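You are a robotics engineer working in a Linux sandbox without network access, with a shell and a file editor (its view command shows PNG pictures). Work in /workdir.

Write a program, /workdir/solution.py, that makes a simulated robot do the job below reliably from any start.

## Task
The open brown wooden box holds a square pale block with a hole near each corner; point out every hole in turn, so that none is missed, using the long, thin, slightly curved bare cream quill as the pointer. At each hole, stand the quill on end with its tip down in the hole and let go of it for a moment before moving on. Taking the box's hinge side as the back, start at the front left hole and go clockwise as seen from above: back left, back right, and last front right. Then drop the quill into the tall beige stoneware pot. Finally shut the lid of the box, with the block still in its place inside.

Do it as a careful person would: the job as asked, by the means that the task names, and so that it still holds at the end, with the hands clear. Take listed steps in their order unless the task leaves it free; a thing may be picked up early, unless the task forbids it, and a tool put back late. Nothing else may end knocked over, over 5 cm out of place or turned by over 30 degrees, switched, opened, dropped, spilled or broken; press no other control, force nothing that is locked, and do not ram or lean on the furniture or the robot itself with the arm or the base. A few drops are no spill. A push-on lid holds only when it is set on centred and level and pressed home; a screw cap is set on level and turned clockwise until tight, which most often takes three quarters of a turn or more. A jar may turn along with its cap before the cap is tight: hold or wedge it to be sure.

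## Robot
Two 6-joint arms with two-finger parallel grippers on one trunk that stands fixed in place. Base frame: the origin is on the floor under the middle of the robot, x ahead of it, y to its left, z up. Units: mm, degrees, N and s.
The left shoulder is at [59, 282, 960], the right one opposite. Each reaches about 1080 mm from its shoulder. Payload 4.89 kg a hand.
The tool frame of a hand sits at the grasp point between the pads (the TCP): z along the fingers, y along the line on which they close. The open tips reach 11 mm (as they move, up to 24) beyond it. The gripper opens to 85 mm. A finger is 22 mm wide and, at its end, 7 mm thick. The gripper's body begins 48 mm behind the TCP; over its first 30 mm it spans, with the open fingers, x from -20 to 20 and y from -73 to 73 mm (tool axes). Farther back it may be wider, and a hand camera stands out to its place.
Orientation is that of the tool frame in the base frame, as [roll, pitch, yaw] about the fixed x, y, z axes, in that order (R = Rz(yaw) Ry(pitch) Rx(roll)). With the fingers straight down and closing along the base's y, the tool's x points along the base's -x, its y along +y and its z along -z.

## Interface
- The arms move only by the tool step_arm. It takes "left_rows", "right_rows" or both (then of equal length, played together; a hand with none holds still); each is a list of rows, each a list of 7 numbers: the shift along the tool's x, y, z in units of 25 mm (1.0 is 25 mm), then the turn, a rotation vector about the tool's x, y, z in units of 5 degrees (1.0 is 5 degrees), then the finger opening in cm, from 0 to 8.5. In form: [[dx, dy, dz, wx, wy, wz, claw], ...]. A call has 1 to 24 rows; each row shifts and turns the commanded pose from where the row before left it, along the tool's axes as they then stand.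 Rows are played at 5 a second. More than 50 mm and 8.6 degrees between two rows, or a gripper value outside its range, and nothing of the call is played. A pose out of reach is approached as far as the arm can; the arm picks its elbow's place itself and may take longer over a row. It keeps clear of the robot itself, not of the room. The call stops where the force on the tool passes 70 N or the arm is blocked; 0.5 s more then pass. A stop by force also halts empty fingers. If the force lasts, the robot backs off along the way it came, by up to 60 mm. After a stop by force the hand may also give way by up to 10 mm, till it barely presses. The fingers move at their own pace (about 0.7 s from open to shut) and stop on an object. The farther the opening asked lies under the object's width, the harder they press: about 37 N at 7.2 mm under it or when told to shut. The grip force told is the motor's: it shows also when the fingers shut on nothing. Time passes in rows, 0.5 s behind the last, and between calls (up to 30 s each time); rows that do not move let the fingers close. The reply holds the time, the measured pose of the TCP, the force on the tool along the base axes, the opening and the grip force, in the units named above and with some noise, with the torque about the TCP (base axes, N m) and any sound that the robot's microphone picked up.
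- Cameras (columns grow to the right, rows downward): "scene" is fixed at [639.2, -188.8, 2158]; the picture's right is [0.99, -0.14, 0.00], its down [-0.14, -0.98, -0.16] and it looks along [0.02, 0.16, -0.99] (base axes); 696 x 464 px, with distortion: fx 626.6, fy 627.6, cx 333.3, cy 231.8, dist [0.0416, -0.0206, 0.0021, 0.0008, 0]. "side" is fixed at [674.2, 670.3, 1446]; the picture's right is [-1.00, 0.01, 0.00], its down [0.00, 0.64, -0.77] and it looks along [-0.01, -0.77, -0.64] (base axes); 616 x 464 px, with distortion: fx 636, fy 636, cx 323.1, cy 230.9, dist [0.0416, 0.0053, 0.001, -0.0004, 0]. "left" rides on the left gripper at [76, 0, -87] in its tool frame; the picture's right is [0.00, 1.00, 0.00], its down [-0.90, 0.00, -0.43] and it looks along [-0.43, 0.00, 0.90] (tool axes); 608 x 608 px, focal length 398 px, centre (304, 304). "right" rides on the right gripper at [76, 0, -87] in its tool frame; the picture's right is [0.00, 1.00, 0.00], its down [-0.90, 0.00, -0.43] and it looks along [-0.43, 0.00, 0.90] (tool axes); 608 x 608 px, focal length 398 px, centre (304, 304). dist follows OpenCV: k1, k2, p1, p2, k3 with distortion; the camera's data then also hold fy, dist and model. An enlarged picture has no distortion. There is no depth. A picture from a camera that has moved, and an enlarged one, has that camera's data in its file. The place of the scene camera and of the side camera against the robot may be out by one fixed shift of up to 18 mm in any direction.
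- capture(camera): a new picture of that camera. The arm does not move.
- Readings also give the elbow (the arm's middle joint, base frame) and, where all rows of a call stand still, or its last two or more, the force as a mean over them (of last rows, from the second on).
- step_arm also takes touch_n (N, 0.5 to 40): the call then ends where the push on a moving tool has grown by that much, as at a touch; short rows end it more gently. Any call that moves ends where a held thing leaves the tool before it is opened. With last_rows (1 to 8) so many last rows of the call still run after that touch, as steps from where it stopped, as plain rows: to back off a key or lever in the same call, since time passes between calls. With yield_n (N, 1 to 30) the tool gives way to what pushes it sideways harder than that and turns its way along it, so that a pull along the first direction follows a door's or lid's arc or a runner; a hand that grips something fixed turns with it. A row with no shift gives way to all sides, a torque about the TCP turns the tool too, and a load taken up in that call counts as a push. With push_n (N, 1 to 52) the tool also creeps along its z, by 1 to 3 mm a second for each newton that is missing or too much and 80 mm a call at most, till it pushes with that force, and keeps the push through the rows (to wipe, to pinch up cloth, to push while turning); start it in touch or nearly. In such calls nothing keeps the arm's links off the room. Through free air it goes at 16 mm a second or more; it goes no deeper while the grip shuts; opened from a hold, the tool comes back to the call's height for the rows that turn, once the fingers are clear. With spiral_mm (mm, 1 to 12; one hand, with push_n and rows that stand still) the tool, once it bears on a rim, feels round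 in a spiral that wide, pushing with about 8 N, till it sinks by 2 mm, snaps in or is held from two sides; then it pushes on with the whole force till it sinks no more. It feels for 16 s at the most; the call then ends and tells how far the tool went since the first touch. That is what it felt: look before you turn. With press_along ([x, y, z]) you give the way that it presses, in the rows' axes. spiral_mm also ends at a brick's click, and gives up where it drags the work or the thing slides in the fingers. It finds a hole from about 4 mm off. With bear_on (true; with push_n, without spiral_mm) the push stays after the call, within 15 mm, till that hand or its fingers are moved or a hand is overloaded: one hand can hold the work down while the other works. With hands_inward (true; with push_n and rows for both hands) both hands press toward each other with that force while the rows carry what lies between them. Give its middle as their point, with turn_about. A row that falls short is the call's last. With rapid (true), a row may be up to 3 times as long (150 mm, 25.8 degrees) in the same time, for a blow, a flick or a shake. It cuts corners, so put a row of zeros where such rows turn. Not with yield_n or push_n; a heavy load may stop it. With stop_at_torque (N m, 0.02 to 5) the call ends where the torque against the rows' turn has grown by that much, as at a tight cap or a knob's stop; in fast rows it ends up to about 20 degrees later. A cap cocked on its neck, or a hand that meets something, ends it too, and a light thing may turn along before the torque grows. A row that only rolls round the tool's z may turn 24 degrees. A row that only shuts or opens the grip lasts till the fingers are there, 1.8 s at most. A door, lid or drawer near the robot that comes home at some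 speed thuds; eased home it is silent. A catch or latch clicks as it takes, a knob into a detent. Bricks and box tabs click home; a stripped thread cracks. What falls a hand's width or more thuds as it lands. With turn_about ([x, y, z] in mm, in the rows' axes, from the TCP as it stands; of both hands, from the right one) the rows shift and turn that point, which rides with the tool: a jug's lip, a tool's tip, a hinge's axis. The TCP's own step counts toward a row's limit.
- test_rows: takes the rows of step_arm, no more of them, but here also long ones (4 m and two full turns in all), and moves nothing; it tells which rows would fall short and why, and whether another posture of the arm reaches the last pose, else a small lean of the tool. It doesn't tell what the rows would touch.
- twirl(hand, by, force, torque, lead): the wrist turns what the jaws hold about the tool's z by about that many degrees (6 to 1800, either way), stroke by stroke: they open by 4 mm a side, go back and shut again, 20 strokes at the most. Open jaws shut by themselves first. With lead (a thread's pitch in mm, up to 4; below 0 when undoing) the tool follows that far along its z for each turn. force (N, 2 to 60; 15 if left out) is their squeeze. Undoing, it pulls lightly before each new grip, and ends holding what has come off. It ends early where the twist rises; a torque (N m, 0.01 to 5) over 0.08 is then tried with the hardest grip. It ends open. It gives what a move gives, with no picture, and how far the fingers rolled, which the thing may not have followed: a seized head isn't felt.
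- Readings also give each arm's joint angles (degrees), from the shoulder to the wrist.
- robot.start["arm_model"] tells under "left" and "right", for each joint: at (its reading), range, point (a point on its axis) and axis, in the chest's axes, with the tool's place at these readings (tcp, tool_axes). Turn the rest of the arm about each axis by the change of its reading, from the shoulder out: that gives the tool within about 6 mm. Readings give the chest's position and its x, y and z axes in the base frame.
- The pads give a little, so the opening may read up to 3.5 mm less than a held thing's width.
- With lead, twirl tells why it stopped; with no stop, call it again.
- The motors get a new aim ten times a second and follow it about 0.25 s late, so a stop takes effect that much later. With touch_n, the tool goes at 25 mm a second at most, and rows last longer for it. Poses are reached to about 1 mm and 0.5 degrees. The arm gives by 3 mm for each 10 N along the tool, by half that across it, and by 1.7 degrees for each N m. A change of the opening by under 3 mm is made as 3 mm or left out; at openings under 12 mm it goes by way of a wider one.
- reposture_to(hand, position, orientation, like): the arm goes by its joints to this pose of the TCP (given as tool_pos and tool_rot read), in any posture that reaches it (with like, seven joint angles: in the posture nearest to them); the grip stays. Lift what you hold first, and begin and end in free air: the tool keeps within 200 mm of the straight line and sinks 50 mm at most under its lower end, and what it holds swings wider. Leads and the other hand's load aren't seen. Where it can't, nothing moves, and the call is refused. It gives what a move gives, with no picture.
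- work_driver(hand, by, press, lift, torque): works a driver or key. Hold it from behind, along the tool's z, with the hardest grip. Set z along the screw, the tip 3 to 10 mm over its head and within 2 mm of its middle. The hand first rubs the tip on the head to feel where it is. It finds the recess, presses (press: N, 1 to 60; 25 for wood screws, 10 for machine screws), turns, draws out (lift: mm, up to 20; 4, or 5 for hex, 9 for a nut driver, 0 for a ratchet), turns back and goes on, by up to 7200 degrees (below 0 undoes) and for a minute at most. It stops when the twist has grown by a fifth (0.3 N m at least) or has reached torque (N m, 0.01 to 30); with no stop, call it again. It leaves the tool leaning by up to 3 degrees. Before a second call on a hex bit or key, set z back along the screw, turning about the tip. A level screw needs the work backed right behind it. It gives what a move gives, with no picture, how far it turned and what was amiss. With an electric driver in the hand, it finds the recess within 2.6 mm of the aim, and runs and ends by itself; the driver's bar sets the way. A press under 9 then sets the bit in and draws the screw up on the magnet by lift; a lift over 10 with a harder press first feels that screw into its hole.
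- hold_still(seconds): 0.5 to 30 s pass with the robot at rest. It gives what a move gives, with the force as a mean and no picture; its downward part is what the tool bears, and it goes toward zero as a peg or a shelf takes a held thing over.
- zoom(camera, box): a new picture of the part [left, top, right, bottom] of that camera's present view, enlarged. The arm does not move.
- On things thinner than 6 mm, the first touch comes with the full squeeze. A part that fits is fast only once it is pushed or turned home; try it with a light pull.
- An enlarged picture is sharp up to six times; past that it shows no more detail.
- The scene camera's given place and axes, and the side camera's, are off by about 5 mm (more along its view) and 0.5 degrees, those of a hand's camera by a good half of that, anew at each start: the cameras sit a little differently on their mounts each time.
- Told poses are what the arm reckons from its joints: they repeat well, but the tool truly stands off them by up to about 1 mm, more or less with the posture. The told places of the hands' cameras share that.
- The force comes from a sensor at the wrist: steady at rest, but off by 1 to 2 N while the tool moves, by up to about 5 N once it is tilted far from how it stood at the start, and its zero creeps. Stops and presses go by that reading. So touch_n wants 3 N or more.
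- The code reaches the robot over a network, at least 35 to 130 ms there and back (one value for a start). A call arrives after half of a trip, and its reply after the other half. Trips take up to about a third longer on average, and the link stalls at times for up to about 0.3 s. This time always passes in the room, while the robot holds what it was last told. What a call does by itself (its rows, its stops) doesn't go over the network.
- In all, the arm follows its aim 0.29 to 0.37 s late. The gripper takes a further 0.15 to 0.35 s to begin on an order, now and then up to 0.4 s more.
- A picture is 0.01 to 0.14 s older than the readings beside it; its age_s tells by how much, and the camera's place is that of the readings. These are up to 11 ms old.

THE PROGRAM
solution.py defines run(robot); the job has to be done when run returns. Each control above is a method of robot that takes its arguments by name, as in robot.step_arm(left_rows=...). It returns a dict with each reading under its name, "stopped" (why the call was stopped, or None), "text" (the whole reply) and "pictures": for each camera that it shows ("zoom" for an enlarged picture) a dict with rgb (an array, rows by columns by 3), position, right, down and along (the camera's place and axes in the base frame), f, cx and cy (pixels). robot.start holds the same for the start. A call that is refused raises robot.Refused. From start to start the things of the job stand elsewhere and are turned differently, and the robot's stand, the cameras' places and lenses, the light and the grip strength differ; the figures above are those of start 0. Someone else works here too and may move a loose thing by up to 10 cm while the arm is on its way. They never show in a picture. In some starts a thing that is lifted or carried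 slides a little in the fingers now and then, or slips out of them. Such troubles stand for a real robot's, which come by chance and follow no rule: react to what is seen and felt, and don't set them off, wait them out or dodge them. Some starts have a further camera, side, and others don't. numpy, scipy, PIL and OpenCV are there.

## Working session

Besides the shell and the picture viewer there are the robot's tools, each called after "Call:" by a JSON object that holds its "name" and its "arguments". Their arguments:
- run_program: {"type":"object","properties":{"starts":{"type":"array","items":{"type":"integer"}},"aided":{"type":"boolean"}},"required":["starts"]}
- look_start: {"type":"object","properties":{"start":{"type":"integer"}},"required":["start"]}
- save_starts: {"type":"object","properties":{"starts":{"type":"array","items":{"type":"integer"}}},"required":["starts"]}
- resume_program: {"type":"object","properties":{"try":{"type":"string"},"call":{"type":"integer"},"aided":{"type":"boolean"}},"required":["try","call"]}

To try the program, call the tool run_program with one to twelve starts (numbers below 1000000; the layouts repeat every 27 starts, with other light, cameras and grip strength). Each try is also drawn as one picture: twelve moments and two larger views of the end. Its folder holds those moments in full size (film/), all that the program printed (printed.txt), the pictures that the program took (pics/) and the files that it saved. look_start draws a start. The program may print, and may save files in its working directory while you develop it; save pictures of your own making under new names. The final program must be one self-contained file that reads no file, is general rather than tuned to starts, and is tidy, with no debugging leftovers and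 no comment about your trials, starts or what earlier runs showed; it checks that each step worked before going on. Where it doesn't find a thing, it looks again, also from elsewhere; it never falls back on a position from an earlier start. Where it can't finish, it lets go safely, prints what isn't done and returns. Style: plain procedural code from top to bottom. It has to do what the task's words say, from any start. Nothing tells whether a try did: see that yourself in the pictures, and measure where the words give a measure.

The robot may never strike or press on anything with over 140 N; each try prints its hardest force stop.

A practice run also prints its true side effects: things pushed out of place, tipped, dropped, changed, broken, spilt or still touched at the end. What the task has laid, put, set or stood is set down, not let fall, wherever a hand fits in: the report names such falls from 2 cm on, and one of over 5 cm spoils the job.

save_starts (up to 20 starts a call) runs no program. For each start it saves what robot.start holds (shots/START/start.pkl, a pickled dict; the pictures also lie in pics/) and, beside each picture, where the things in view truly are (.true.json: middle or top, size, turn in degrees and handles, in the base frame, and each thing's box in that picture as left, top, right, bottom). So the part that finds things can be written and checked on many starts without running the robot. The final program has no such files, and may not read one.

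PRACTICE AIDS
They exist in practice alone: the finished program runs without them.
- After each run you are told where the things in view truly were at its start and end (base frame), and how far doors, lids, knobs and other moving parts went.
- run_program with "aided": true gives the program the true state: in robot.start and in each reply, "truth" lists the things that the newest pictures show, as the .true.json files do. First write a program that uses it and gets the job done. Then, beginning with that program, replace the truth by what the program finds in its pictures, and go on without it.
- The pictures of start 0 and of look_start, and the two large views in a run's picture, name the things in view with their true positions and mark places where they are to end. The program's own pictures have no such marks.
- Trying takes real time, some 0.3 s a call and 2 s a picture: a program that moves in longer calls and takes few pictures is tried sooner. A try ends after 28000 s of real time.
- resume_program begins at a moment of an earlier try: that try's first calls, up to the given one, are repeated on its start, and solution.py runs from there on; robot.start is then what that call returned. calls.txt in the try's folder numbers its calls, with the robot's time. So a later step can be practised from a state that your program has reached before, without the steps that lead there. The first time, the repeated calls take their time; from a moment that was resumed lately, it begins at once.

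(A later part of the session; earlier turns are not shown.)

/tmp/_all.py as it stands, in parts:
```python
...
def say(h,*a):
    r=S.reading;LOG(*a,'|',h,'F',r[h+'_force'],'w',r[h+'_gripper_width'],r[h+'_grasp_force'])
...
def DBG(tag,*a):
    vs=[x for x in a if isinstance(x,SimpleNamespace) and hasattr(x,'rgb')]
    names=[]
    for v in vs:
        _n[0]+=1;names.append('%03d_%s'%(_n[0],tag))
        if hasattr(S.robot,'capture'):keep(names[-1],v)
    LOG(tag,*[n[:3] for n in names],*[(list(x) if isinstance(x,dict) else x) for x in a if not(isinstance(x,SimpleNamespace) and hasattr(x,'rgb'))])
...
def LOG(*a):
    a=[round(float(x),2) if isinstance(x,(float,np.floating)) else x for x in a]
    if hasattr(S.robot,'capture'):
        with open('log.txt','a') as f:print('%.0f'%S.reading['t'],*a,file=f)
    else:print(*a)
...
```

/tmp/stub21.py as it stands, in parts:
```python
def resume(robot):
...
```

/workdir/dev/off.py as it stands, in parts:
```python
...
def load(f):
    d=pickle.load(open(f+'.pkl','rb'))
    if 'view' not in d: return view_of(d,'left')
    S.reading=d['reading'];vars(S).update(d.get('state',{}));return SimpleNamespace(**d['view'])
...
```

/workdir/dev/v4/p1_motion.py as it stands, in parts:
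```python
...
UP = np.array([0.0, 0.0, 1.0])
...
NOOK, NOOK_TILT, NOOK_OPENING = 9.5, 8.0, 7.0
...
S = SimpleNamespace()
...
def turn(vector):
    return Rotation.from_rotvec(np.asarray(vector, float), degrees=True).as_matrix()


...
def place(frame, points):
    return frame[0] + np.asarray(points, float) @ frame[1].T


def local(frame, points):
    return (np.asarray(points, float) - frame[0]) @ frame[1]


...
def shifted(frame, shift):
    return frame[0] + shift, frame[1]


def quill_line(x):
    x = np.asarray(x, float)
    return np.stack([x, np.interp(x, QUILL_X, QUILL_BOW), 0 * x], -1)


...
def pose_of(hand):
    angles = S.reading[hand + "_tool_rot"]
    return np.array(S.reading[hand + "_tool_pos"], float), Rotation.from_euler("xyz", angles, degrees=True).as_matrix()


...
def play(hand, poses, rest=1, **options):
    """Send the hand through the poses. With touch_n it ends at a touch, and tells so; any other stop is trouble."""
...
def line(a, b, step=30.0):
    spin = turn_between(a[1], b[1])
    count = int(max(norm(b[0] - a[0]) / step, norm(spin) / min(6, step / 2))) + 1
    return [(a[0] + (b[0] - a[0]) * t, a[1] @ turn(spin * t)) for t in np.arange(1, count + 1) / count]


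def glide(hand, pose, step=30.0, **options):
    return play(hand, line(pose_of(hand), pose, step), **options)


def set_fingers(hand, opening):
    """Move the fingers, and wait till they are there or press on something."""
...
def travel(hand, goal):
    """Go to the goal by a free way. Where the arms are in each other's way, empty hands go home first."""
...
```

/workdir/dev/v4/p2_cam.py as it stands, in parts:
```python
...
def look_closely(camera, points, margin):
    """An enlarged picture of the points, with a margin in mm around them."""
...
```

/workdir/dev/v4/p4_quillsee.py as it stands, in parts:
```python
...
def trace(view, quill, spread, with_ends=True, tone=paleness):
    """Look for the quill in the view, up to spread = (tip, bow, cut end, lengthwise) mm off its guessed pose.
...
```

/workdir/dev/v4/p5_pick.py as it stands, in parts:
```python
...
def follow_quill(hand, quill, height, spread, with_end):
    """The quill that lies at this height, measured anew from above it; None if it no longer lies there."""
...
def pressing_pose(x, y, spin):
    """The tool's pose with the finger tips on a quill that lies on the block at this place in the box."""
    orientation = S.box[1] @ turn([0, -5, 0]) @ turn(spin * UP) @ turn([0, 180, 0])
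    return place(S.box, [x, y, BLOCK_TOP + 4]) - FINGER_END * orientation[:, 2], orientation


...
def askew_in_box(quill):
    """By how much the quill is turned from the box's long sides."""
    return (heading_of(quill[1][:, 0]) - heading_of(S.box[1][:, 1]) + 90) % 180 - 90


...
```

View /tmp/m.png

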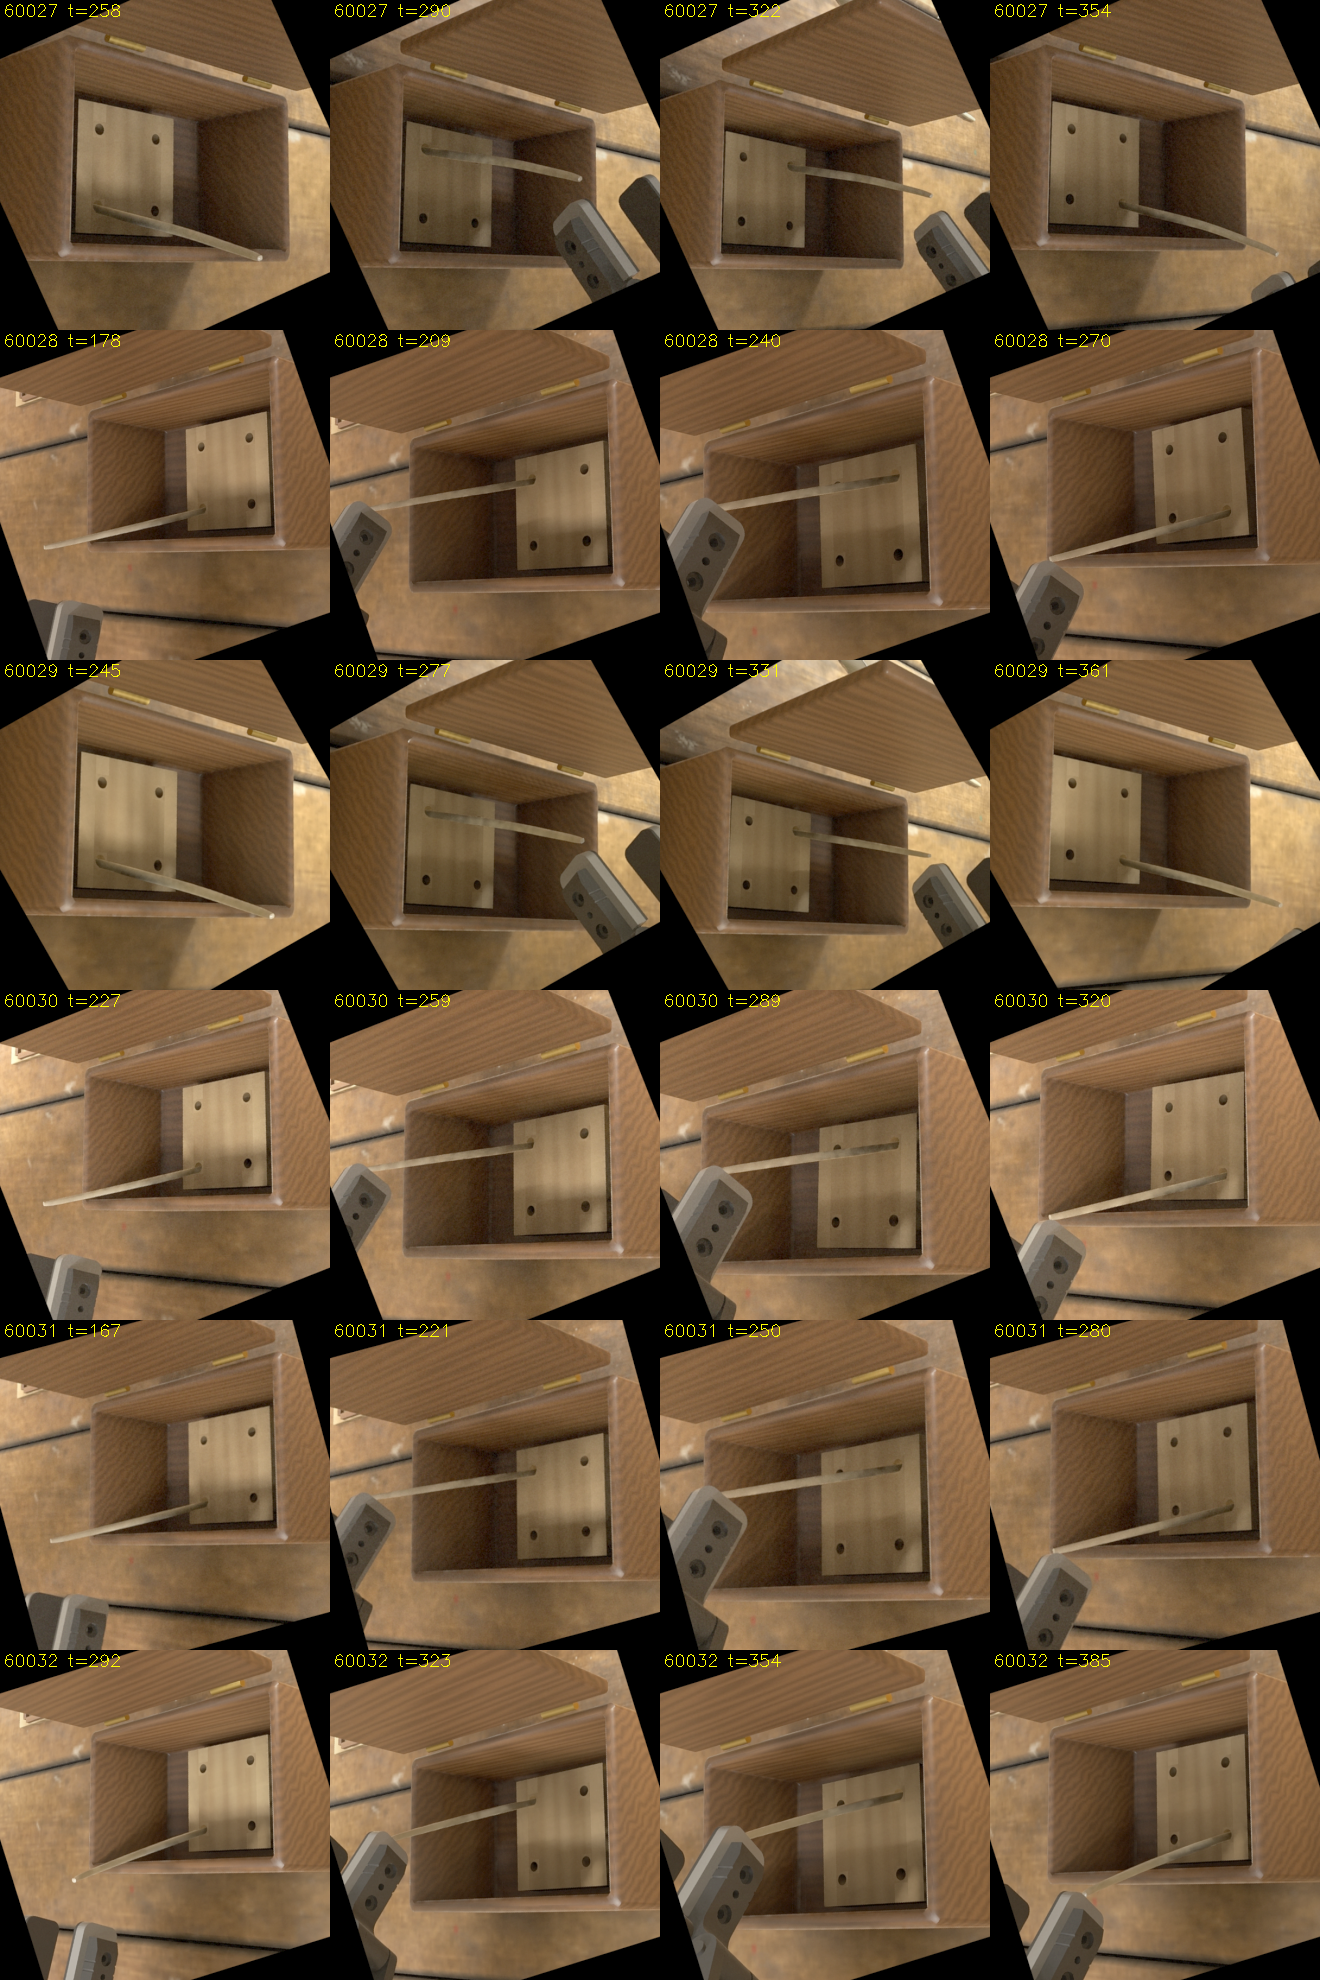

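```bash
cd /workdir && python3 dev/stands.py runs/068_start600{33,34,35,36,37,38}; cat /tmp/x.py
```

```text
[4, 4, 4, 4, 4, 4]

def run(robot):
    begin(robot)
    attempt(find_box);attempt(find_pot)
    rng=np.random.default_rng(int(abs(S.pot[0]*1000))%100000)
    for k in range(4):
      try:
        n=int(rng.integers(4))
        hand=attempt(fetch,n)
        if k: print('fetched',k)
        heading=hole_heading(hand,S.grasp,n)
        lift_out(hand)
        p=place(S.block,HOLES[n]*rng.uniform(0.3,1.1))
        travel(hand,upright_pose(S.grasp,p+HOVER*UP,heading))
        glide(hand,upright_pose(S.grasp,p+rng.uniform(12,70)*UP,heading),step=10)
        S.holder=None;set_fingers(hand,PICK_OPENING);S.holder=hand
        take_stock()
        LOG('=== dropped',k)
      except Trouble as t:
        print('FAILED',k,t)
        if str(t)!=SLIPPED:break
        take_stock()
    else:
        attempt(fetch,0);print('fetched last')
    withdraw()
```

View /tmp/m.png

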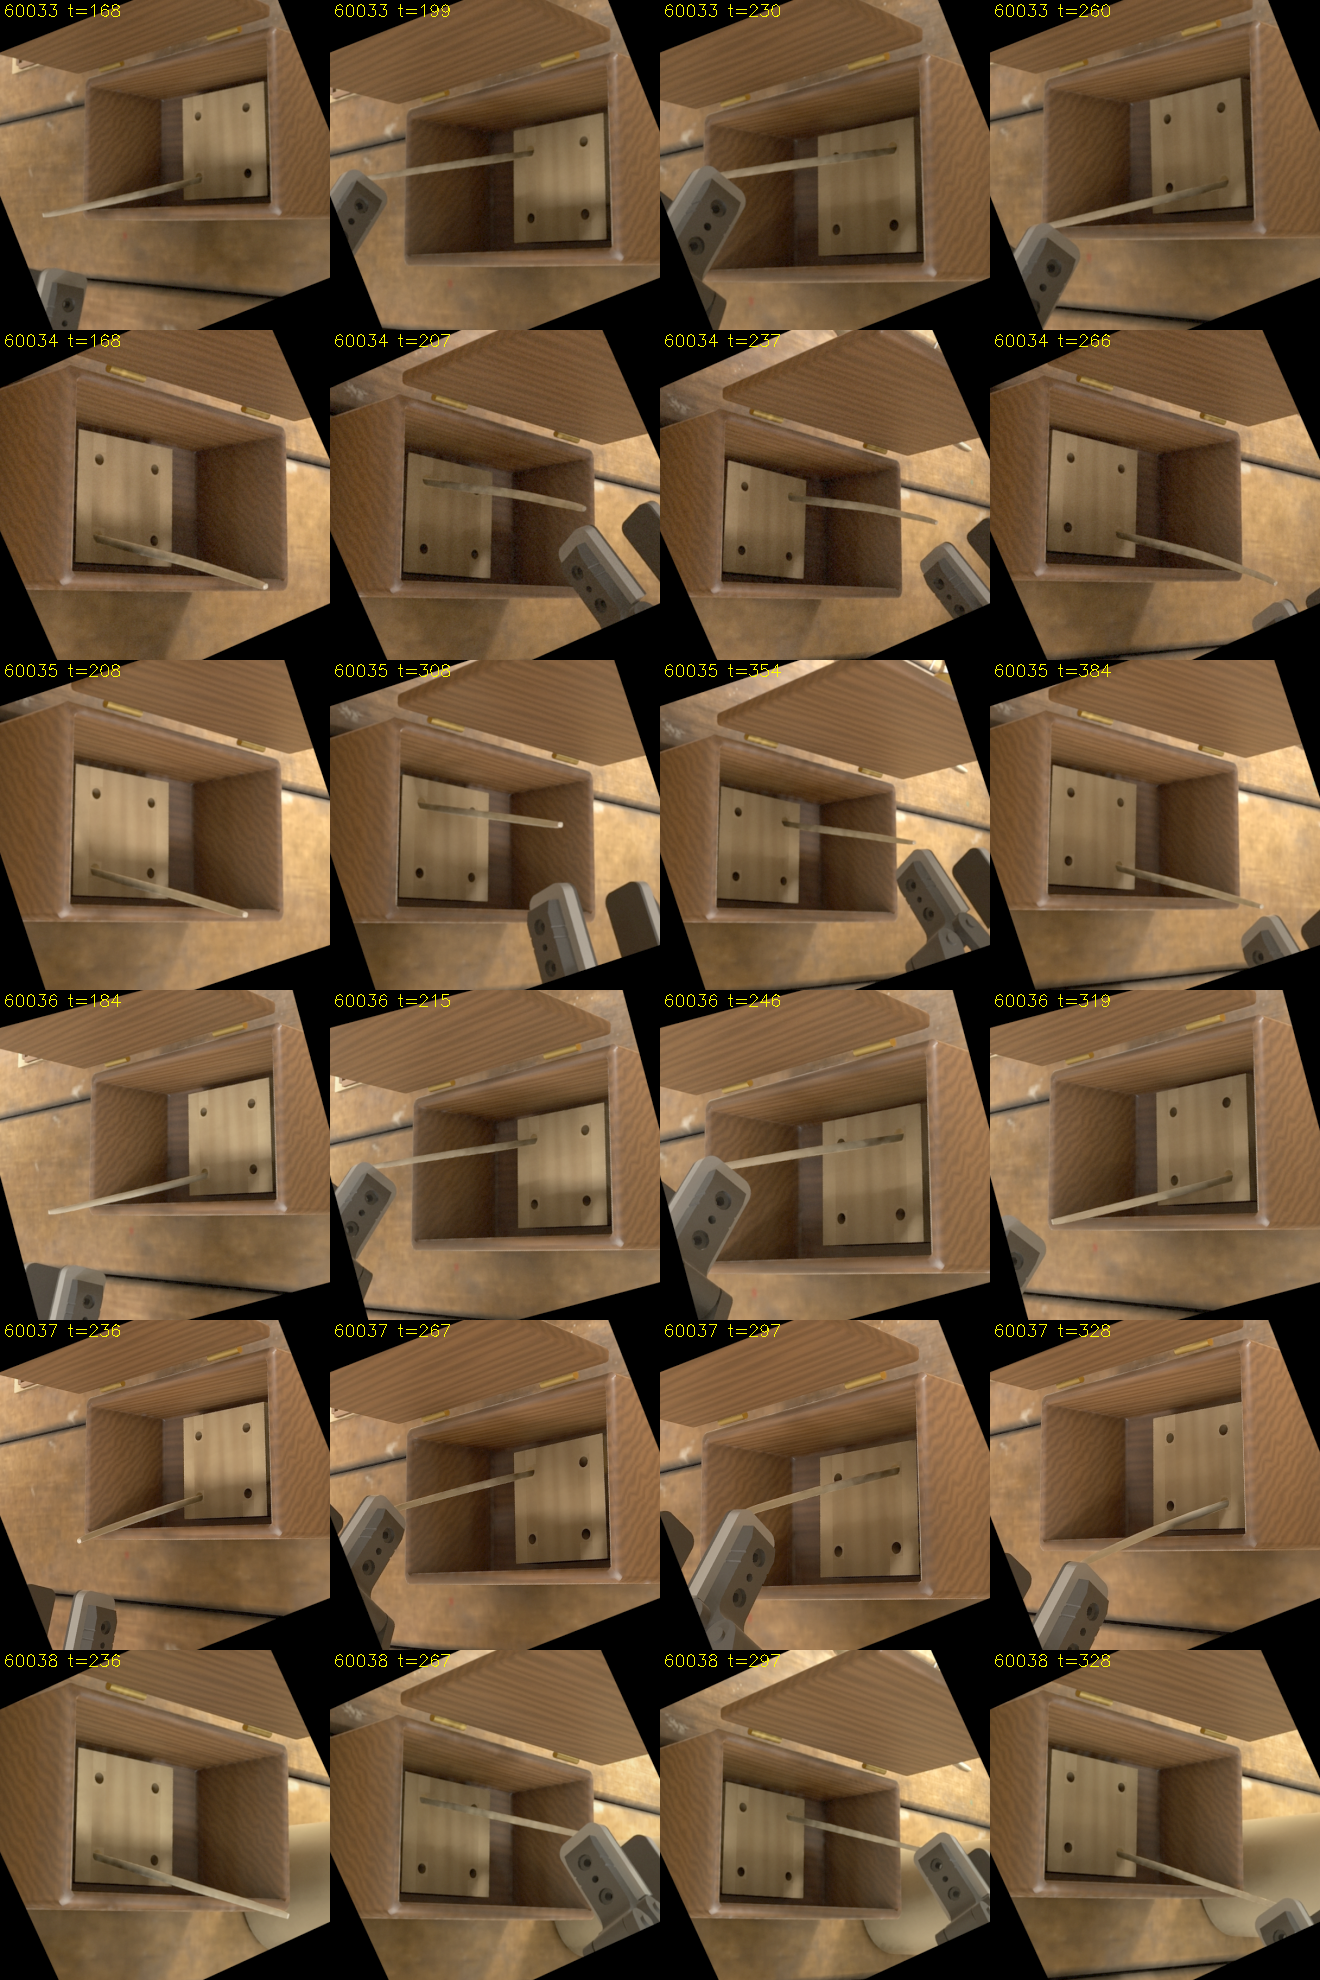

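```bash
cd /workdir && sed -n 1,75p dev/p1_motion.py; cat dev/stub.py; cat dev/mk.sh; for s in 4013 4008 4002; do echo == $s; grep -n -E "press|lying|reached|Trouble" runs/066_start$s/log.txt | tail -22 | cut -c1-200; done
```

```text
"""Point out the block's four holes with the quill, drop the quill into the pot and shut the box.

One hand works while the other one watches with its camera. Lengths are in mm, angles in degrees.
"""
import itertools
from types import SimpleNamespace

import cv2
import numpy as np
from scipy import ndimage, optimize
from scipy.spatial.transform import Rotation

UP = np.array([0.0, 0.0, 1.0])
HANDS = ("left", "right")
OTHER = {"left": "right", "right": "left"}

# The things. Their own frames have x towards the hinge, y to the left and z up from the table.
BENCH_HEIGHT = 760.0
BOX_HALF, BOX_HEIGHT, BOX_WALL = np.array([45.0, 75.0]), 70.0, 6.0
HINGE, LID_LENGTH, LID_THICKNESS = np.array([47.0, 0.0, 71.0]), 98.0, 6.0
KNOB, LID_UPRIGHT, LID_BACK = np.array([-82.7, 0.0, 20.0]), 92.0, 105.0
BLOCK_HALF, BLOCK_TOP = 32.0, 23.2
HOLE_RADIUS, HOLE_DEPTH = 2.88, 12.0
HOLE_NAMES = ("front left", "back left", "back right", "front right")
HOLES = 19.0 * np.array([[-1, 1, 0], [1, 1, 0], [1, -1, 0], [-1, -1, 0]])
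POT_RADIUS, POT_MOUTH, POT_HEIGHT, POT_FLOOR = 42.0, 32.0, 125.0, 5.0

# How far the clear part of the bench reaches before and behind the box's middle, and where the heap of feathers begins.
FREE_STRIP, CLUTTER = np.array([-115.0, 70.0]), 170.0

# The quill's middle line: x runs from its tip to its cut end, y along its bow.
QUILL_LENGTH = 120.0
QUILL_X = [0, 1.5, 3, 10, 30, 51, 64, 80, 94, 108, 115, 120]
QUILL_BOW = [0, 0.1, 0.15, 0.5, 1.5, 2.6, 3.0, 2.8, 2.2, 1.4, 0.8, 0]
QUILL_RADIUS = [1.1, 1.6, 1.9, 2.0, 2.1, 2.05, 2.0, 1.85, 1.7, 1.55, 1.45, 1.15]

# The hand, in its tool frame.
FINGER_END, FINGER_HALF = 24.0, 11.0
PADS = [-FINGER_HALF, -2, -14], [FINGER_HALF, 2, FINGER_END]
LENS = np.array([76.0, 0.0, -87.0])
LENS_AXES = np.array([[0, -0.9021, -0.4315], [1, 0, 0], [0, -0.4315, 0.9021]])

# How the quill is held, how high over the block its tip is carried, and where it feels for a hole.
GRIP_STATION, GRIP_DEPTH, PICK_OPENING, GRIP_OPENING = 100.0, 13.0, 14.0, 28.0
SKIM, HOVER = 16.0, 106.0
ASIDES = 1.5 * np.array([[0, 0, 0], [0, -1, 0], [0, 1, 0], [-1, 0, 0], [1, 0, 0], [0, 0, 0], [0, -2, 0], [0, 2, 0]])

# A quill that lies on the block: how far behind the box's middle the hand fits in, with what tilt and opening.
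NOOK, NOOK_TILT, NOOK_OPENING = 9.5, 8.0, 7.0

# Where the cameras go to look over the bench: hand, x, y, how far ahead it looks, roll.
LOOKOUTS = (("left", 780, 130, 0, 90), ("right", 780, -130, 0, -90), ("right", 780, -250, 0, 90),
            ("left", 780, 130, 0, -90), ("left", 720, 250, 120, 0), ("right", 720, -250, 120, 0),
            ("right", 640, -60, 60, 0), ("left", 640, 60, 60, 0))

# What the program knows at the moment; begin() sets it up.
S = SimpleNamespace()


class Trouble(Exception):
    """A step didn't work."""


SLIPPED, SHIFTED, MISSED = "the quill has left the fingers", "the quill has shifted", "the fingers missed the quill"


# ---------------------------------------------------------------- geometry

def norm(v):
    return np.linalg.norm(v, axis=-1)


def unit(v):
    v = np.asarray(v, float)
    return v / norm(v)[..., None]
"""python3 dev/stub.py START [state.pkl] > stub: defines resume(robot) that rebuilds S for a resumed try"""
import sys,pickle,base64,zlib
from types import SimpleNamespace
d=pickle.load(open(f'/workdir/shots/{sys.argv[1]}/start.pkl','rb'))
base={k:d[k] for k in('arm_model','chest position')}
st=pickle.load(open(sys.argv[2],'rb'))['state'] if len(sys.argv)>2 else {}
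blob=base64.b64encode(zlib.compress(pickle.dumps((base,st)))).decode()
print(f'''
def resume(robot):
    import base64,zlib
    base,st=pickle.loads(zlib.decompress(base64.b64decode("{blob}")))
    r=robot.hold_still(seconds=0.5)
    pics={{c:robot.capture(camera=c)['pictures'][c] for c in HANDS}}
    begin(SimpleNamespace(start={{**r,**base,'pictures':pics}}))
    S.robot=robot
    vars(S).update(st)
    S.opening={{h:float(round(r[h+'_gripper_width'])) if r[h+'_gripper_width']<84 else 85.0 for h in HANDS}}
''')
#!/bin/bash
cd /workdir; cat dev/p[0-9]_*.py dev/dbg.py "$@" > solution.py; python3 -c "import ast;ast.parse(open('solution.py').read())"
== 4013
90:490 lying 055 [795.04 194.11 785.57] -81.15 69.5 116.0 [0.0]
91:490 TROUBLE fetch the quill isn't seen lying on the block
107:532 lying 063 [797.21 196.03 785.6 ] -75.95 116.0 116.0 [0.0]
108:538 press 17.43 -4.77 13.96 -1.99 | left F [-0.2, 0.5, 0.8] w 20.4 0.2
109:544 lying 064 [794.59 195.91 785.56] -83.25 71.5 116.0 [0.0]
110:544 TROUBLE fetch the quill isn't seen lying on the block
126:586 lying 072 [796.84 197.22 785.6 ] -78.42 116.0 116.0 [120.0, 0.0]
127:592 press 17.05 -3.52 11.49 -2.19 | left F [-0.3, 0.3, 2.4] w 20.0 0.2
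128:598 lying 073 [795.98 197.13 785.62] -83.44 116.0 116.0 [0.0]
129:604 press 16.17 -3.49 6.47 -2.29 | left F [-0.6, -0.1, 0.9] w 20.0 0.2
130:609 lying 074 [796.06 196.61 785.62] -86.92 116.0 116.0 [120.0, 0.0]
131:615 press 16.25 -3.93 2.99 -2.19 | left F [-0.7, 0.2, 2.2] w 20.0 0.1
132:620 lying 075 [795.31 200.42 785.61] -88.37 116.0 116.0 [120.0, 0.0]
133:626 press 15.5 -0.08 1.54 -1.99 | left F [-0.4, 0.1, 2.5] w 20.0 0.1
134:631 lying 076 [796.44 199.84 785.69] -89.01 116.0 116.0 [120.0, 0.0]
135:637 press 16.63 -0.65 0.91 -0.99 | left F [-1.1, 0.4, 1.1] w 20.0 0.1
136:656 lying 077 [789.3  200.45 785.59] -89.91 6.5 101.5 []
137:663 reached [0.39 0.42 0.48] | left F [-0.5, -0.1, 1.0] w 8.1 0.0
154:720 lying 085 [802.  192.6 785.6] 93.73 116.0 116.0 [120.0]
155:726 press 24.92 -7.79 3.64 -2.59 | left F [-0.7, 0.6, 2.8] w 20.0 0.0
156:732 lying 086 [793.78 200.39 785.6 ] 88.46 24.0 115.5 []
157:732 TROUBLE fetch the quill isn't seen lying on the block
== 4008
73:368 lying 044 [895.91 249.28 784.79] -94.21 45.0 115.5 []
74:368 TROUBLE fetch the quill isn't seen lying on the block
90:400 lying 051 [900.34 250.31 784.74] -106.52 116.0 116.0 [120.0, 0.0]
91:406 press 21.38 0.64 -16.81 -0.01 | left F [-0.6, -0.3, 1.6] w 19.9 0.2
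92:412 lying 052 [894.7  251.87 785.39] -105.48 105.5 116.0 [120.0]
93:418 press 13.22 2.96 -15.77 -0.71 | left F [-0.7, -0.4, 1.3] w 19.9 0.0
94:424 lying 053 [895.49 249.41 784.83] -102.12 116.0 116.0 [0.0]
95:429 press 13.86 0.46 -12.42 -0.71 | left F [-0.6, -0.1, 1.7] w 19.9 0.1
96:436 lying 054 [895.74 251.22 784.84] -100.65 116.0 116.0 [120.0, 0.0]
97:441 press 14.11 2.23 -10.94 -0.81 | left F [-0.3, -0.2, 1.3] w 19.9 0.1
98:447 lying 055 [896.24 251.38 784.81] -98.86 116.0 116.0 [120.0, 0.0]
99:452 press 14.6 2.34 -9.15 -0.81 | left F [-0.7, -0.3, 1.7] w 19.9 0.1
100:473 lying 056 [895.82 249.51 784.81] -94.24 69.0 93.0 []
101:478 reached [-0.48 -0.35  2.88] | left F [-1.6, -0.7, 1.0] w 8.2 0.1
118:538 lying 064 [902.23 251.59 784.75] -106.7 116.0 116.0 [120.0, 0.0]
119:544 press 23.27 1.91 -17.0 -0.21 | left F [-1.0, -0.5, 1.0] w 20.3 0.1
120:550 lying 065 [899.77 254.29 784.82] -104.41 84.0 116.0 [120.0]
121:550 TROUBLE fetch the quill isn't seen lying on the block
137:594 lying 073 [902.31 252.62 784.72] 73.8 116.0 116.0 [0.0]
138:599 press 23.35 2.95 -16.5 -0.01 | left F [-1.0, -0.6, 1.1] w 20.3 0.2
139:606 lying 074 [897.75 247.04 784.81] 72.69 114.5 115.5 []
140:606 TROUBLE fetch the quill isn't seen lying on the block
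== 4002
26:134 lying 029 [ 721.6  -128.86  761.05] -100.16 116.0 116.0 [120.0, 0.0]
27:135 lying 030 [ 720.73 -128.87  761.04] -99.99 116.0 116.0 [120.0, 0.0]
42:242 lying 037 [888.66 183.35 784.17] 120.63 115.5 115.5 []
43:242 TROUBLE fetch the quill isn't seen lying on the block
75:322 lying 052 [887.59 184.49 784.2 ] -59.53 115.5 115.5 []
76:322 TROUBLE fetch the quill isn't seen lying on the block
92:366 lying 060 [887.72 184.12 784.2 ] -59.61 116.0 116.0 [0.0]
93:371 press 9.84 -15.05 30.26 1.03 | left F [-0.5, -0.2, 1.0] w 20.4 0.1
94:380 lying 061 [892.35 196.32 784.21] -72.56 99.5 116.0 [0.0]
95:385 press 14.62 -3.14 17.31 0.23 | left F [-0.7, 0.0, 1.6] w 20.4 0.1
96:392 lying 062 [892.23 198.77 784.27] -74.01 116.0 116.0 [120.0, 0.0]
97:397 press 11.86 -1.48 15.86 0.13 | left F [-0.3, -0.7, 1.3] w 20.4 0.1
98:404 lying 063 [892.74 198.21 784.29] -77.52 116.0 116.0 [120.0, 0.0]
99:409 press 12.36 -1.95 12.35 -0.17 | left F [-0.9, 0.7, 1.6] w 20.4 0.1
100:416 lying 064 [892.91 198.83 784.27] -79.75 116.0 116.0 [120.0, 0.0]
101:421 press 12.51 -1.29 10.12 -0.07 | left F [0.5, -0.9, 1.2] w 20.4 0.0
102:441 lying 065 [890.35 200.19 784.29] -81.96 92.0 101.0 []
103:448 reached [ 0.36 -0.47  3.6 ] | left F [-0.9, -0.7, 0.9] w 6.4 0.2
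120:508 lying 073 [898.78 186.3  784.2 ] -68.29 115.5 115.5 [0.0]
121:513 press 20.99 -13.08 21.58 0.83 | left F [0.2, -0.2, 1.6] w 20.4 0.0
122:521 lying 074 [891.44 203.85 784.23] -69.32 87.5 115.5 []
123:521 TROUBLE fetch the quill isn't seen lying on the block
```

```bash
cd /workdir && cat dev/dbg.py; grep -n "^def " dev/p1_motion.py dev/p4_quillsee.py | tr '\n' ' '; sed -n '/^def measure_quill/,/^def /p' dev/p4_quillsee.py; sed -n '/^def lying_on/,/^def /p' dev/p4_quillsee.py;  sed -n '/^def play/,/^def /p' dev/p1_motion.py; sed -n '/^def glide/,/^def /p' dev/p1_motion.py; sed -n '/^def hand_balls/,/^def /p' dev/p1_motion.py
```

```text
# ---- development helpers
import pickle
np.set_printoptions(precision=2,suppress=True,linewidth=200)
def keep(name,v):
    cv2.imwrite(name+'.png',v.rgb[:,:,::-1]);pickle.dump(dict(view=vars(v),reading={k:x for k,x in S.reading.items() if k not in('pictures','arm_model','text')},mount=S.mount,opening=S.opening),open(name+'.pkl','wb'));return v
def truth(r,name):
    for x in r.get('truth',[]):
        if x['name']==name:return x
def qtruth(cams=('left','right','side','scene')):
    for c in cams:
        t=truth(S.robot.capture(camera=c),'curved long quill')
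        if t:return t
def qframe(t):
    R=turn([0,0,t['yaw']]);R=R@turn([0,0,180])@turn([0,0,0]);x=-R[:,0];R=turn([0,0,t['yaw']])@turn([180,0,0])
    return np.array(t['centre'])-R@[60,1.5,0],R
def aided_world(r):
    h=np.array(truth(r,'first jig hole')['top'])+[19,-19,0]
    S.box=(np.array([h[0],h[1],760.]),np.eye(3));S.block=(np.array([h[0],h[1],783.]),np.eye(3))
    S.pot=np.array([*truth(r,'stoneware feather pot')['centre'][:2],885.])
def say(h,*a):
    r=S.reading;LOG(*a,'|',h,'F',r[h+'_force'],'w',r[h+'_gripper_width'],r[h+'_grasp_force'])
def tool(az,th,roll=0): return turn([0,0,az])@turn([0,180-th,0])@turn([0,0,roll])
_n=[0]
def DBG(tag,*a):
    vs=[x for x in a if isinstance(x,SimpleNamespace) and hasattr(x,'rgb')]
    names=[]
    for v in vs:
        _n[0]+=1;names.append('%03d_%s'%(_n[0],tag))
        if hasattr(S.robot,'capture'):keep(names[-1],v)
    LOG(tag,*[n[:3] for n in names],*[(list(x) if isinstance(x,dict) else x) for x in a if not(isinstance(x,SimpleNamespace) and hasattr(x,'rgb'))])
def keep(name,v):
    st={k:x for k,x in vars(S).items() if k not in('robot','reading','views','sightings','arms')}
    cv2.imwrite(name+'.png',v.rgb[:,:,::-1]);pickle.dump(dict(view=vars(v),reading={k:x for k,x in S.reading.items() if k not in('pictures','arm_model','text')},state=st),open(name+'.pkl','wb'));return v
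def overlay(v,Q=None,tr=None):
    im=(255*(v.rgb[:,:,::-1]/255.)**.7).astype(np.uint8).copy()
    if Q is not None:
        s=np.arange(0,121,4.);P=place(Q,quill_line(s));n=unit(np.cross(Q[1][:,0],P-lens_frame(v)[0]))*np.interp(s,QUILL_X,QUILL_RADIUS)[:,None]
        for u in project(v,np.vstack([P+n,P-n])):cv2.circle(im,tuple(np.round(u*8).astype(int).clip(-9999,9999)),7,(255,255,0),-1,cv2.LINE_AA,3)
    if tr is not None:
        for m in tr.marks:cv2.circle(im,tuple(np.round(project(v,m[1])*8).astype(int)),8 if 0<m[0]<120 else 20,(0,0,255),-1,cv2.LINE_AA,3)
    return im
RAW=[]

def LOG(*a):
    a=[round(float(x),2) if isinstance(x,(float,np.floating)) else x for x in a]
    if hasattr(S.robot,'capture'):
        with open('log.txt','a') as f:print('%.0f'%S.reading['t'],*a,file=f)
    else:print(*a)
def TROUBLE(step,t):
    LOG('TROUBLE',step,t)
    if hasattr(S.robot,'capture'):
        for c in S.views:
            if c!='scene':DBG('trouble',view_of(S.robot.capture(camera=c)['pictures'][c],c))
        q=qtruth();LOG('TRUTH',q and (q['centre'],q['yaw'],q['tilt']))
dev/p1_motion.py:69:def norm(v): dev/p1_motion.py:73:def unit(v): dev/p1_motion.py:78:def turn(vector): dev/p1_motion.py:82:def turn_between(a, b): dev/p1_motion.py:87:def axes(z, x): dev/p1_motion.py:93:def place(frame, points): dev/p1_motion.py:97:def local(frame, points): dev/p1_motion.py:101:def compose(outer, inner): dev/p1_motion.py:105:def inverse(frame): dev/p1_motion.py:109:def shifted(frame, shift): dev/p1_motion.py:113:def quill_line(x): dev/p1_motion.py:118:def tangent(quill, station): dev/p1_motion.py:123:def level(heading): dev/p1_motion.py:127:def heading_of(direction): dev/p1_motion.py:131:def lid_frame(angle, box=None): dev/p1_motion.py:138:def read_arm(start, hand): dev/p1_motion.py:149:def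 skeleton(hand, joints): dev/p1_motion.py:166:def solve_arm(hand, pose): dev/p1_motion.py:192:def pose_of(hand): dev/p1_motion.py:197:def nearest_hands(point): dev/p1_motion.py:201:def joints_of(hand): dev/p1_motion.py:207:def hand_balls(opening): dev/p1_motion.py:219:def arm_balls(hand, joints, opening): dev/p1_motion.py:231:def quill_balls(quill): dev/p1_motion.py:235:def slab_distance(frame, low, high, points): dev/p1_motion.py:241:def room_distance(points): dev/p1_motion.py:261:def ball_gap(a, b): dev/p1_motion.py:265:def other_balls(hand): dev/p1_motion.py:269:def clearances(hand, joints, opening, others): dev/p1_motion.py:279:def is_free(hand, pose, opening, least, others=None): dev/p1_motion.py:287:def play(hand, poses, rest=1, **options): dev/p1_motion.py:317:def holds(hand): dev/p1_motion.py:322:def line(a, b, step=30.0): dev/p1_motion.py:328:def glide(hand, pose, step=30.0, **options): dev/p1_motion.py:332:def set_fingers(hand, opening): dev/p1_motion.py:345:def swing(hand, a, b): dev/p1_motion.py:365:def raised(hand, pose, height): dev/p1_motion.py:375:def route(hand, goal, by_home=False): dev/p1_motion.py:401:def travel(hand, goal): dev/p4_quillsee.py:8:def hidden(view, points): dev/p4_quillsee.py:20:def trace(view, quill, spread, with_ends=True, tone=paleness): dev/p4_quillsee.py:86:def ties(station, point, doubts, directions=np.eye(3)): dev/p4_quillsee.py:90:def fit_quill(marks, guess): dev/p4_quillsee.py:107:def measure_quill(views, guess, spread, known, with_ends=True, tone=paleness): dev/p4_quillsee.py:118:def spot_quill(view, frame, half): dev/p4_quillsee.py:143:def reversed_quill(quill): dev/p4_quillsee.py:147:def lying_on(height): dev/p4_quillsee.py:151:def shape_error(seen, reverse=False): dev/p4_quillsee.py:158:def identify_quill(view, guess): dev/p4_quillsee.py:174:def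 pale_lines(view, point): dev/p4_quillsee.py:182:def by_hinge(points, within): dev/p4_quillsee.py:187:def spot_fallen(views, middle): dev/p4_quillsee.py:213:def seated(number): dev/p4_quillsee.py:220:def identify_fallen(views, guess, spread, known): dev/p4_quillsee.py:234:def fallen_in(views, middle): dev/p4_quillsee.py:244:def leaning_in_pot(views): def measure_quill(views, guess, spread, known, with_ends=True, tone=paleness):
    """The quill's pose from the views and the marks known beforehand, and what each view showed of it."""
    loose = [mark for station in (0, 60, 120) for mark in ties(station, place(guess, quill_line(station)), [15] * 3)]
    quill = guess
    for reach in (spread, (2, 1, 2, max(spread[3] / 2, 3)), (1, 1, 1, 3)):
        traces = [trace(view, quill, reach, with_ends, tone) for view in views]
        marks = [mark for t in traces if t.seen > 12 for mark in t.marks]
        quill = fit_quill(marks + known + loose, quill)
    return quill, traces


def spot_quill(view, frame, half):
def lying_on(height):
    return [(station, (height + 1.9) * UP, UP, 0.3) for station in (0, 60, 120)]


def shape_error(seen, reverse=False):
def play(hand, poses, rest=1, **options):
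    """Send the hand through the poses. With touch_n it ends at a touch, and tells so; any other stop is trouble."""
    rows, last = [], pose_of(hand)
    claw = S.opening[hand] / 10
    for pose in poses:
        shift, spin = local(last, pose[0]) / 25, turn_between(last[1], pose[1]) / 5
        rows.append([*shift.tolist(), *spin.tolist(), claw])
        last = pose
    rows += [[0.0] * 6 + [claw]] * rest
    force = np.array(S.reading[hand + "_force"])
    for first in range(0, len(rows), 24):
        try:
            S.reading = S.robot.step_arm(**{hand + "_rows": rows[first:first + 24]}, **options)
        except S.robot.Refused as refusal:
            raise Trouble("a move was refused (%s)" % refusal)
        stopped = S.reading["stopped"]
        if S.holder == hand and (not holds(hand) or "left the tool" in str(stopped)):
            LOG('LOST', hand, stopped, held_quill()[0] - S.block[0], held_quill()[1][:, 0])
            raise Trouble(SLIPPED)
        if "left the tool" in str(stopped) and not poses:
            return False
        if "as much as was asked" in str(stopped):
            return True
        if stopped or "out of reach" in S.reading["text"]:
            raise Trouble(stopped or "a pose is out of reach")
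        if norm(S.reading[hand + "_force"] - force) > options.get("touch_n", np.inf):
            return True
    return False


def holds(hand):
def glide(hand, pose, step=30.0, **options):
    return play(hand, line(pose_of(hand), pose, step), **options)


def set_fingers(hand, opening):
def hand_balls(opening):
    """Balls (x, y, z, radius) in the tool frame that cover the fingers, the camera and the wrist."""
    end = FINGER_END - 13 * (opening / 85) ** 3
    pad, knuckle = opening / 2 + 4, 52 + 0.13 * opening
    finger = [[x, pad, end - z, 6] for x in (-6, 6) for z in (5, 15, 25)]
    finger += [[0, pad + 8, end - 38, 15], [0, (pad + 8 + knuckle) / 2, end - 58, 17], [0, knuckle, end - 82, 16],
               [0, 22, -70, 26]]
    finger = np.array(finger, float)
    body = [[0, 0, -z, 42] for z in (105, 135, 165, 195)] + [[0, 0, -242, 52], [0, 0, -270, 46]]
    return np.vstack([finger, finger * [1, -1, 1, 1], body, [[-46, 0, -95, 34], [55, 0, -112, 20], [84, 0, -99, 32]]])


def arm_balls(hand, joints, opening):
```

```bash
cd /workdir && cat > /tmp/exp_body.py <<'EOF'

SPACING, DEPTH, GAIN = 36, 1.6, 1.6
def slide_to_nook(hand, quill):
    middle, askew = place(quill, quill_line(60)), askew_in_box(quill)
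    x, y, _ = local(S.box, middle)
    shift = (NOOK - x) * GAIN
    inward = np.clip(-0.3 * x, -7, 7)
    spin = np.clip(askew, -24, 24)
    start, end = pressing_pose(x + inward, y, spin / 2), pressing_pose(x + shift + inward, 0, -spin / 2)
    play(hand, line(pose_of(hand), shifted(start, 60 * UP), 15) + line(shifted(start, 60 * UP), shifted(start, 6 * UP), 10))
    glide(hand, shifted(start, -3 * UP), step=1, rest=0, touch_n=3)
    press = (pose_of(hand)[0][2] - start[0][2] - DEPTH) * UP
    say(hand, 'press', x, y, askew, press[2])
    if press[2] < 2:
        play(hand, [shifted(start, press)], rest=2)
        say(hand, 'pressed')
        DBG('p', look_closely(hand, middle, 70))
        play(hand, line(shifted(start, press), shifted(end, press), 3))
        say(hand, 'dragged')
        DBG('d', look_closely(hand, middle, 70))
        spin = turn(-spin / 2 * UP)
        quill = middle + S.box[1] @ [(NOOK - x) / 2, -y / 2, 0] + spin @ (quill[0] - middle), spin @ quill[1]
    glide(hand, shifted(pose_of(hand), 60 * UP), step=10)
    return quill

def run(robot):
    resume(robot)
    hand = 'left'
    quill = Q0()
    set_fingers(hand, SPACING)
    for _ in range(5):
        travel(hand, shifted(pressing_pose(0, 0, 0), 90 * UP))
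        new = follow_quill(hand, quill, S.block[0][2], 20, False)
        if new is None:
            LOG('not seen');break
        quill = new
        x, y, _ = local(S.box, place(quill, quill_line(60)))
        LOG('AT', x, y, askew_in_box(quill), 'bow', (S.box[1].T @ quill[1][:, 1])[0])
        if abs(x - NOOK) < 3 and abs(y) < 6 and abs(askew_in_box(quill)) < 4:
            break
        quill = slide_to_nook(hand, quill)
    print(open('log.txt').read())
EOF
python3 - <<'EOF'
import pickle,numpy as np
for s,f in((4008,'043'),(4013,'040'),(4002,'037')):
    import glob
    print(glob.glob(f'/workdir/runs/066_start{s}/{f}*'))
    d=pickle.load(open(glob.glob(f'/workdir/runs/066_start{s}/{f}*pkl')[0],'rb'))
    print(d['state'].keys())
EOF
grep -n -B3 -A3 "lying 043" runs/066_start4008/log.txt; grep -n -B3 -A3 "lying 040" runs/066_start4013/log.txt; sed -n '/^def trace/,/^def ties/p' dev/p4_quillsee.py
```

```text
['/workdir/runs/066_start4008/043_lying.pkl', '/workdir/runs/066_start4008/043_lying.png']
dict_keys(['opening', 'home', 'mount', 'table', 'lid', 'box', 'block', 'pot', 'holder', 'grasp', 'standing', 'hole', 'worker', 'lost', 'laid', 'misses', 'doubtful', 'unsure', 'bias'])
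['/workdir/runs/066_start4013/040_lying.pkl', '/workdir/runs/066_start4013/040_lying.png']
dict_keys(['opening', 'home', 'mount', 'table', 'lid', 'box', 'block', 'pot', 'holder', 'grasp', 'standing', 'hole', 'worker', 'lost', 'laid', 'misses', 'doubtful', 'unsure', 'bias'])
['/workdir/runs/066_start4002/037_lying.png', '/workdir/runs/066_start4002/037_lying.pkl']
dict_keys(['opening', 'home', 'mount', 'table', 'lid', 'box', 'block', 'pot', 'holder', 'grasp', 'standing', 'hole', 'worker', 'lost', 'laid', 'misses', 'doubtful', 'unsure', 'bias'])
68-317 fallen [880.66 205.02 823.09] [ 0.3  -0.44  0.85] [(42.5, 105.0, 7.0, []), (44.0, 108.0, 5.5, [120.0]), (14.0, 106.5, 1.0, [])] -8.75 11.95
69-317 fgrip 0.0
70-343 box 041 042 [  0.    0.    0.3 106. ] 1.0
71:356 lying 043 [896.17 259.55 784.83] -109.93 116.0 116.0 [120.0]
72-361 press 14.64 10.77 -20.22 0.09 | left F [-0.9, -0.4, 1.3] w 19.9 0.2
73-368 lying 044 [895.91 249.28 784.79] -94.21 45.0 115.5 []
74-368 TROUBLE fetch the quill isn't seen lying on the block
55-288 fallen [748.8 185.1 828.8] [-0.18  0.23  0.96] [(16.0, 106.5, 0.0, []), (55.5, 106.5, 16.0, []), (44.5, 107.0, 13.5, []), (20.0, 106.5, 4.5, [])] -2.4 11.38
56-288 fgrip 0.0
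57-316 box 038 039 [ -0.5   0.    0.  106.5] 1.02
58:328 lying 040 [796.13 203.5  785.58] 76.22 116.0 116.0 [120.0, 0.0]
59-334 press 16.36 3.36 -13.87 -1.89 | left F [-0.2, 0.7, 1.5] w 20.4 0.1
60-340 lying 041 [796.33 202.57 785.58] 79.18 116.0 116.0 [120.0, 0.0]
61-346 press 16.55 2.36 -10.91 -1.79 | left F [-0.2, 0.2, 2.3] w 20.4 0.0
def trace(view, quill, spread, with_ends=True, tone=paleness):
    """Look for the quill in the view, up to spread = (tip, bow, cut end, lengthwise) mm off its guessed pose.

    Gives its marks, ends and widths, and how many mm of it lie open to the view, are seen, and are seen to be pale.
    """
    step, eye, axis = 0.2, lens_frame(view)[0], quill[1][:, 0]
    stations = np.arange(-spread[3] - 5, QUILL_LENGTH + spread[3] + 5, 0.5)
    points = place(quill, quill_line(stations))
    across = unit(np.cross(axis, points - eye))
    middle = int((1.3 * max(spread[0], spread[2]) + spread[1] + 5) / step)
    offsets = np.arange(-middle, middle + 1) * step
    image = tone(smoothed(view, points[len(points) // 2], 0.2))
    sharp = sample(image, project(view, points[:, None] + offsets[:, None] * across[:, None]))
    strip = ndimage.convolve1d(sharp, np.full(7, 1 / 7), axis=0)

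    # A bar has an edge on either side; one that is paler than its ground counts most.
    rise = np.nan_to_num(np.roll(strip, -3, 1) - np.roll(strip, 3, 1))
    radii = np.interp(stations, QUILL_X, np.maximum(QUILL_RADIUS, 1.4))
    rows, columns = np.arange(len(stations))[:, None], np.arange(len(offsets))
    reach = np.round(radii / step).astype(int)[:, None]
    left, right = rise[rows, (columns - reach) % len(offsets)], -rise[rows, (columns + reach) % len(offsets)]
    bar = np.tanh(np.maximum(np.minimum(left, right), 0.4 * np.minimum(np.abs(left), np.abs(right))) / 0.04)

    share, bow = stations / QUILL_LENGTH, quill_line(stations)[:, 1] / max(QUILL_BOW)
    shapes = np.array(list(itertools.product(*(np.arange(-s, s + 0.01, d) for s, d in zip(spread, (0.5, 1.0, 0.5))))))
    curves = np.round(shapes @ np.array([1 - share, bow, share])[:, ::6] / step).astype(int) + middle
    weight = ((stations > 0) & (stations < QUILL_LENGTH))[::6]
    best = shapes[(bar[rows[::6, 0], curves] @ weight).argmax()]
    curve = np.round(best @ [1 - share, bow, share] / step).astype(int) + middle

    # Each edge is then placed by itself.
    bands = [curve[:, None] + sign * reach + np.arange(-4, 5) for sign in (-1, 1)]
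    edges = [band[rows[:, 0], np.abs(rise[rows, band]).argmax(1)] for band in bands]
    centres = points + across * ((offsets[edges[0]] + offsets[edges[1]]) / 2)[:, None]
    strength = bar[rows, curve[:, None] + np.arange(-2, 3)].max(1)
    in_view = np.isfinite(strip[rows[:, 0], curve]) & ~hidden(view, centres)

    # An end counts only where it shows against an even ground.
    ground = np.nan_to_num(np.mean([sharp[rows, curve[:, None] + sign * np.arange(14, 19)] for sign in (-1, 1)], (0, 2)))
    paler = np.nan_to_num(sharp[rows, curve[:, None] + np.arange(-3, 4)].mean(1) - ground)
    contrast, ends, slide = np.abs(paler), {}, 0.0
    for station, inward in ((QUILL_LENGTH, -1), (0.0, 1)) if with_ends else ():
        places = np.flatnonzero(np.abs(stations - station) <= spread[3])
        inner, outer = (places[:, None] + sign * inward * np.arange(1, 9) for sign in (1, -1))
        drop = contrast[inner].mean(1) - contrast[outer].mean(1)
        even = np.abs(ground[inner].mean(1) - ground[outer].mean(1)) < 0.6 * drop
        last = [np.sum(strength[i::-inward][3:33] > 0.6) < 4 for i in places]
        drop *= even & last & in_view[inner].all(1) & in_view[outer].all(1)
        if drop.max() > 0.04:
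            end = places[drop.argmax()]
            point = points[end] + across[end] * offsets[curve[end]]
            slant = abs(axis @ unit(point - eye))
            ends[station] = point + inward * axis * QUILL_RADIUS[0] * slant / np.sqrt(1.05 - slant ** 2)
            slide = (ends[station] - points[end]) @ axis + stations[end] - station

    on_quill = in_view & (stations - slide > 2) & (stations - slide < QUILL_LENGTH - 2)
    found = on_quill & (strength > 0.45)
    marks = [(stations[i] - slide, centres[i], unit(np.cross(axis, centres[i] - eye)), 0.35 / strength[i])
             for i in np.flatnonzero(found) if i % 4 == 0]
    marks += [(station, point, unit(np.cross(np.cross(axis, point - eye), point - eye)), 0.4)
              for station, point in ends.items()]
    return SimpleNamespace(marks=marks, ends=ends, stations=stations[found] - slide,
                           widths=(edges[1] - edges[0])[found] * step, seen=found.sum() / 2, open=on_quill.sum() / 2,
                           pale=(found & (paler > 0.08)).sum() / 2)


def ties(station, point, doubts, directions=np.eye(3)):
```

```bash
cd /workdir && cat > /tmp/mkexp.sh <<'EOF'
#!/bin/bash
# mkexp.sh START body
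cd /workdir
case $1 in
 4008) f=043; q="[896.17,259.55,784.83],-109.93";;
 4013) f=040; q="[796.13,203.5,785.58],76.22";;
 4002) f=037; q="[888.66,183.35,784.17],120.63";;
esac
python3 dev/stub.py $1 runs/066_start$1/${f}_lying.pkl > /tmp/stub.py
cat >> /tmp/stub.py <<EOT

def Q0():
    m,h=$q
    best=None
    v=look_closely('left',np.array(m)[None],70)
    for R in (turn(h*UP),turn(h*UP)@turn([180,0,0])):
        Q=np.array(m)-R@[60,1.5,0],R
        t=trace(v,Q,(3,0,3,3))
        if best is None or t.seen>best[0]:best=t.seen,Q
    return best[1]
EOT
bash dev/mk.sh /tmp/stub.py $2
EOF
bash /tmp/mkexp.sh 4008 /tmp/exp_body.py; sed -n '/^def look_closely/,/^def /p' dev/p2_cam.py
```

```text
def look_closely(camera, points, margin):
    """An enlarged picture of the points, with a margin in mm around them."""
    whole = S.views[camera]
    if camera in HANDS:
        whole = SimpleNamespace(**{**vars(whole), "told": compose(pose_of(camera), (LENS, LENS_AXES))})
    points = np.atleast_2d(points)
    pixels = project(whole, points)
    border = margin * whole.focal[0] / norm(points - whole.told[0]).min()
    size = np.array(whole.rgb.shape[1::-1], float)
    share = np.clip(((np.ptp(pixels, axis=0) + 2 * border) / size).max(), 1 / 6, 1)
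    if share > 0.9:
        return look(camera)
    corner = np.clip((pixels.min(0) + pixels.max(0) - share * size) / 2, 0, size * (1 - share))
    box = [int(v) for v in (*corner, *(corner + share * size))]
    return view_of(S.robot.zoom(camera=camera, box=box)["pictures"]["zoom"], camera)


def viewing_pose(hand, eye, target, roll=0.0, others=None):
```

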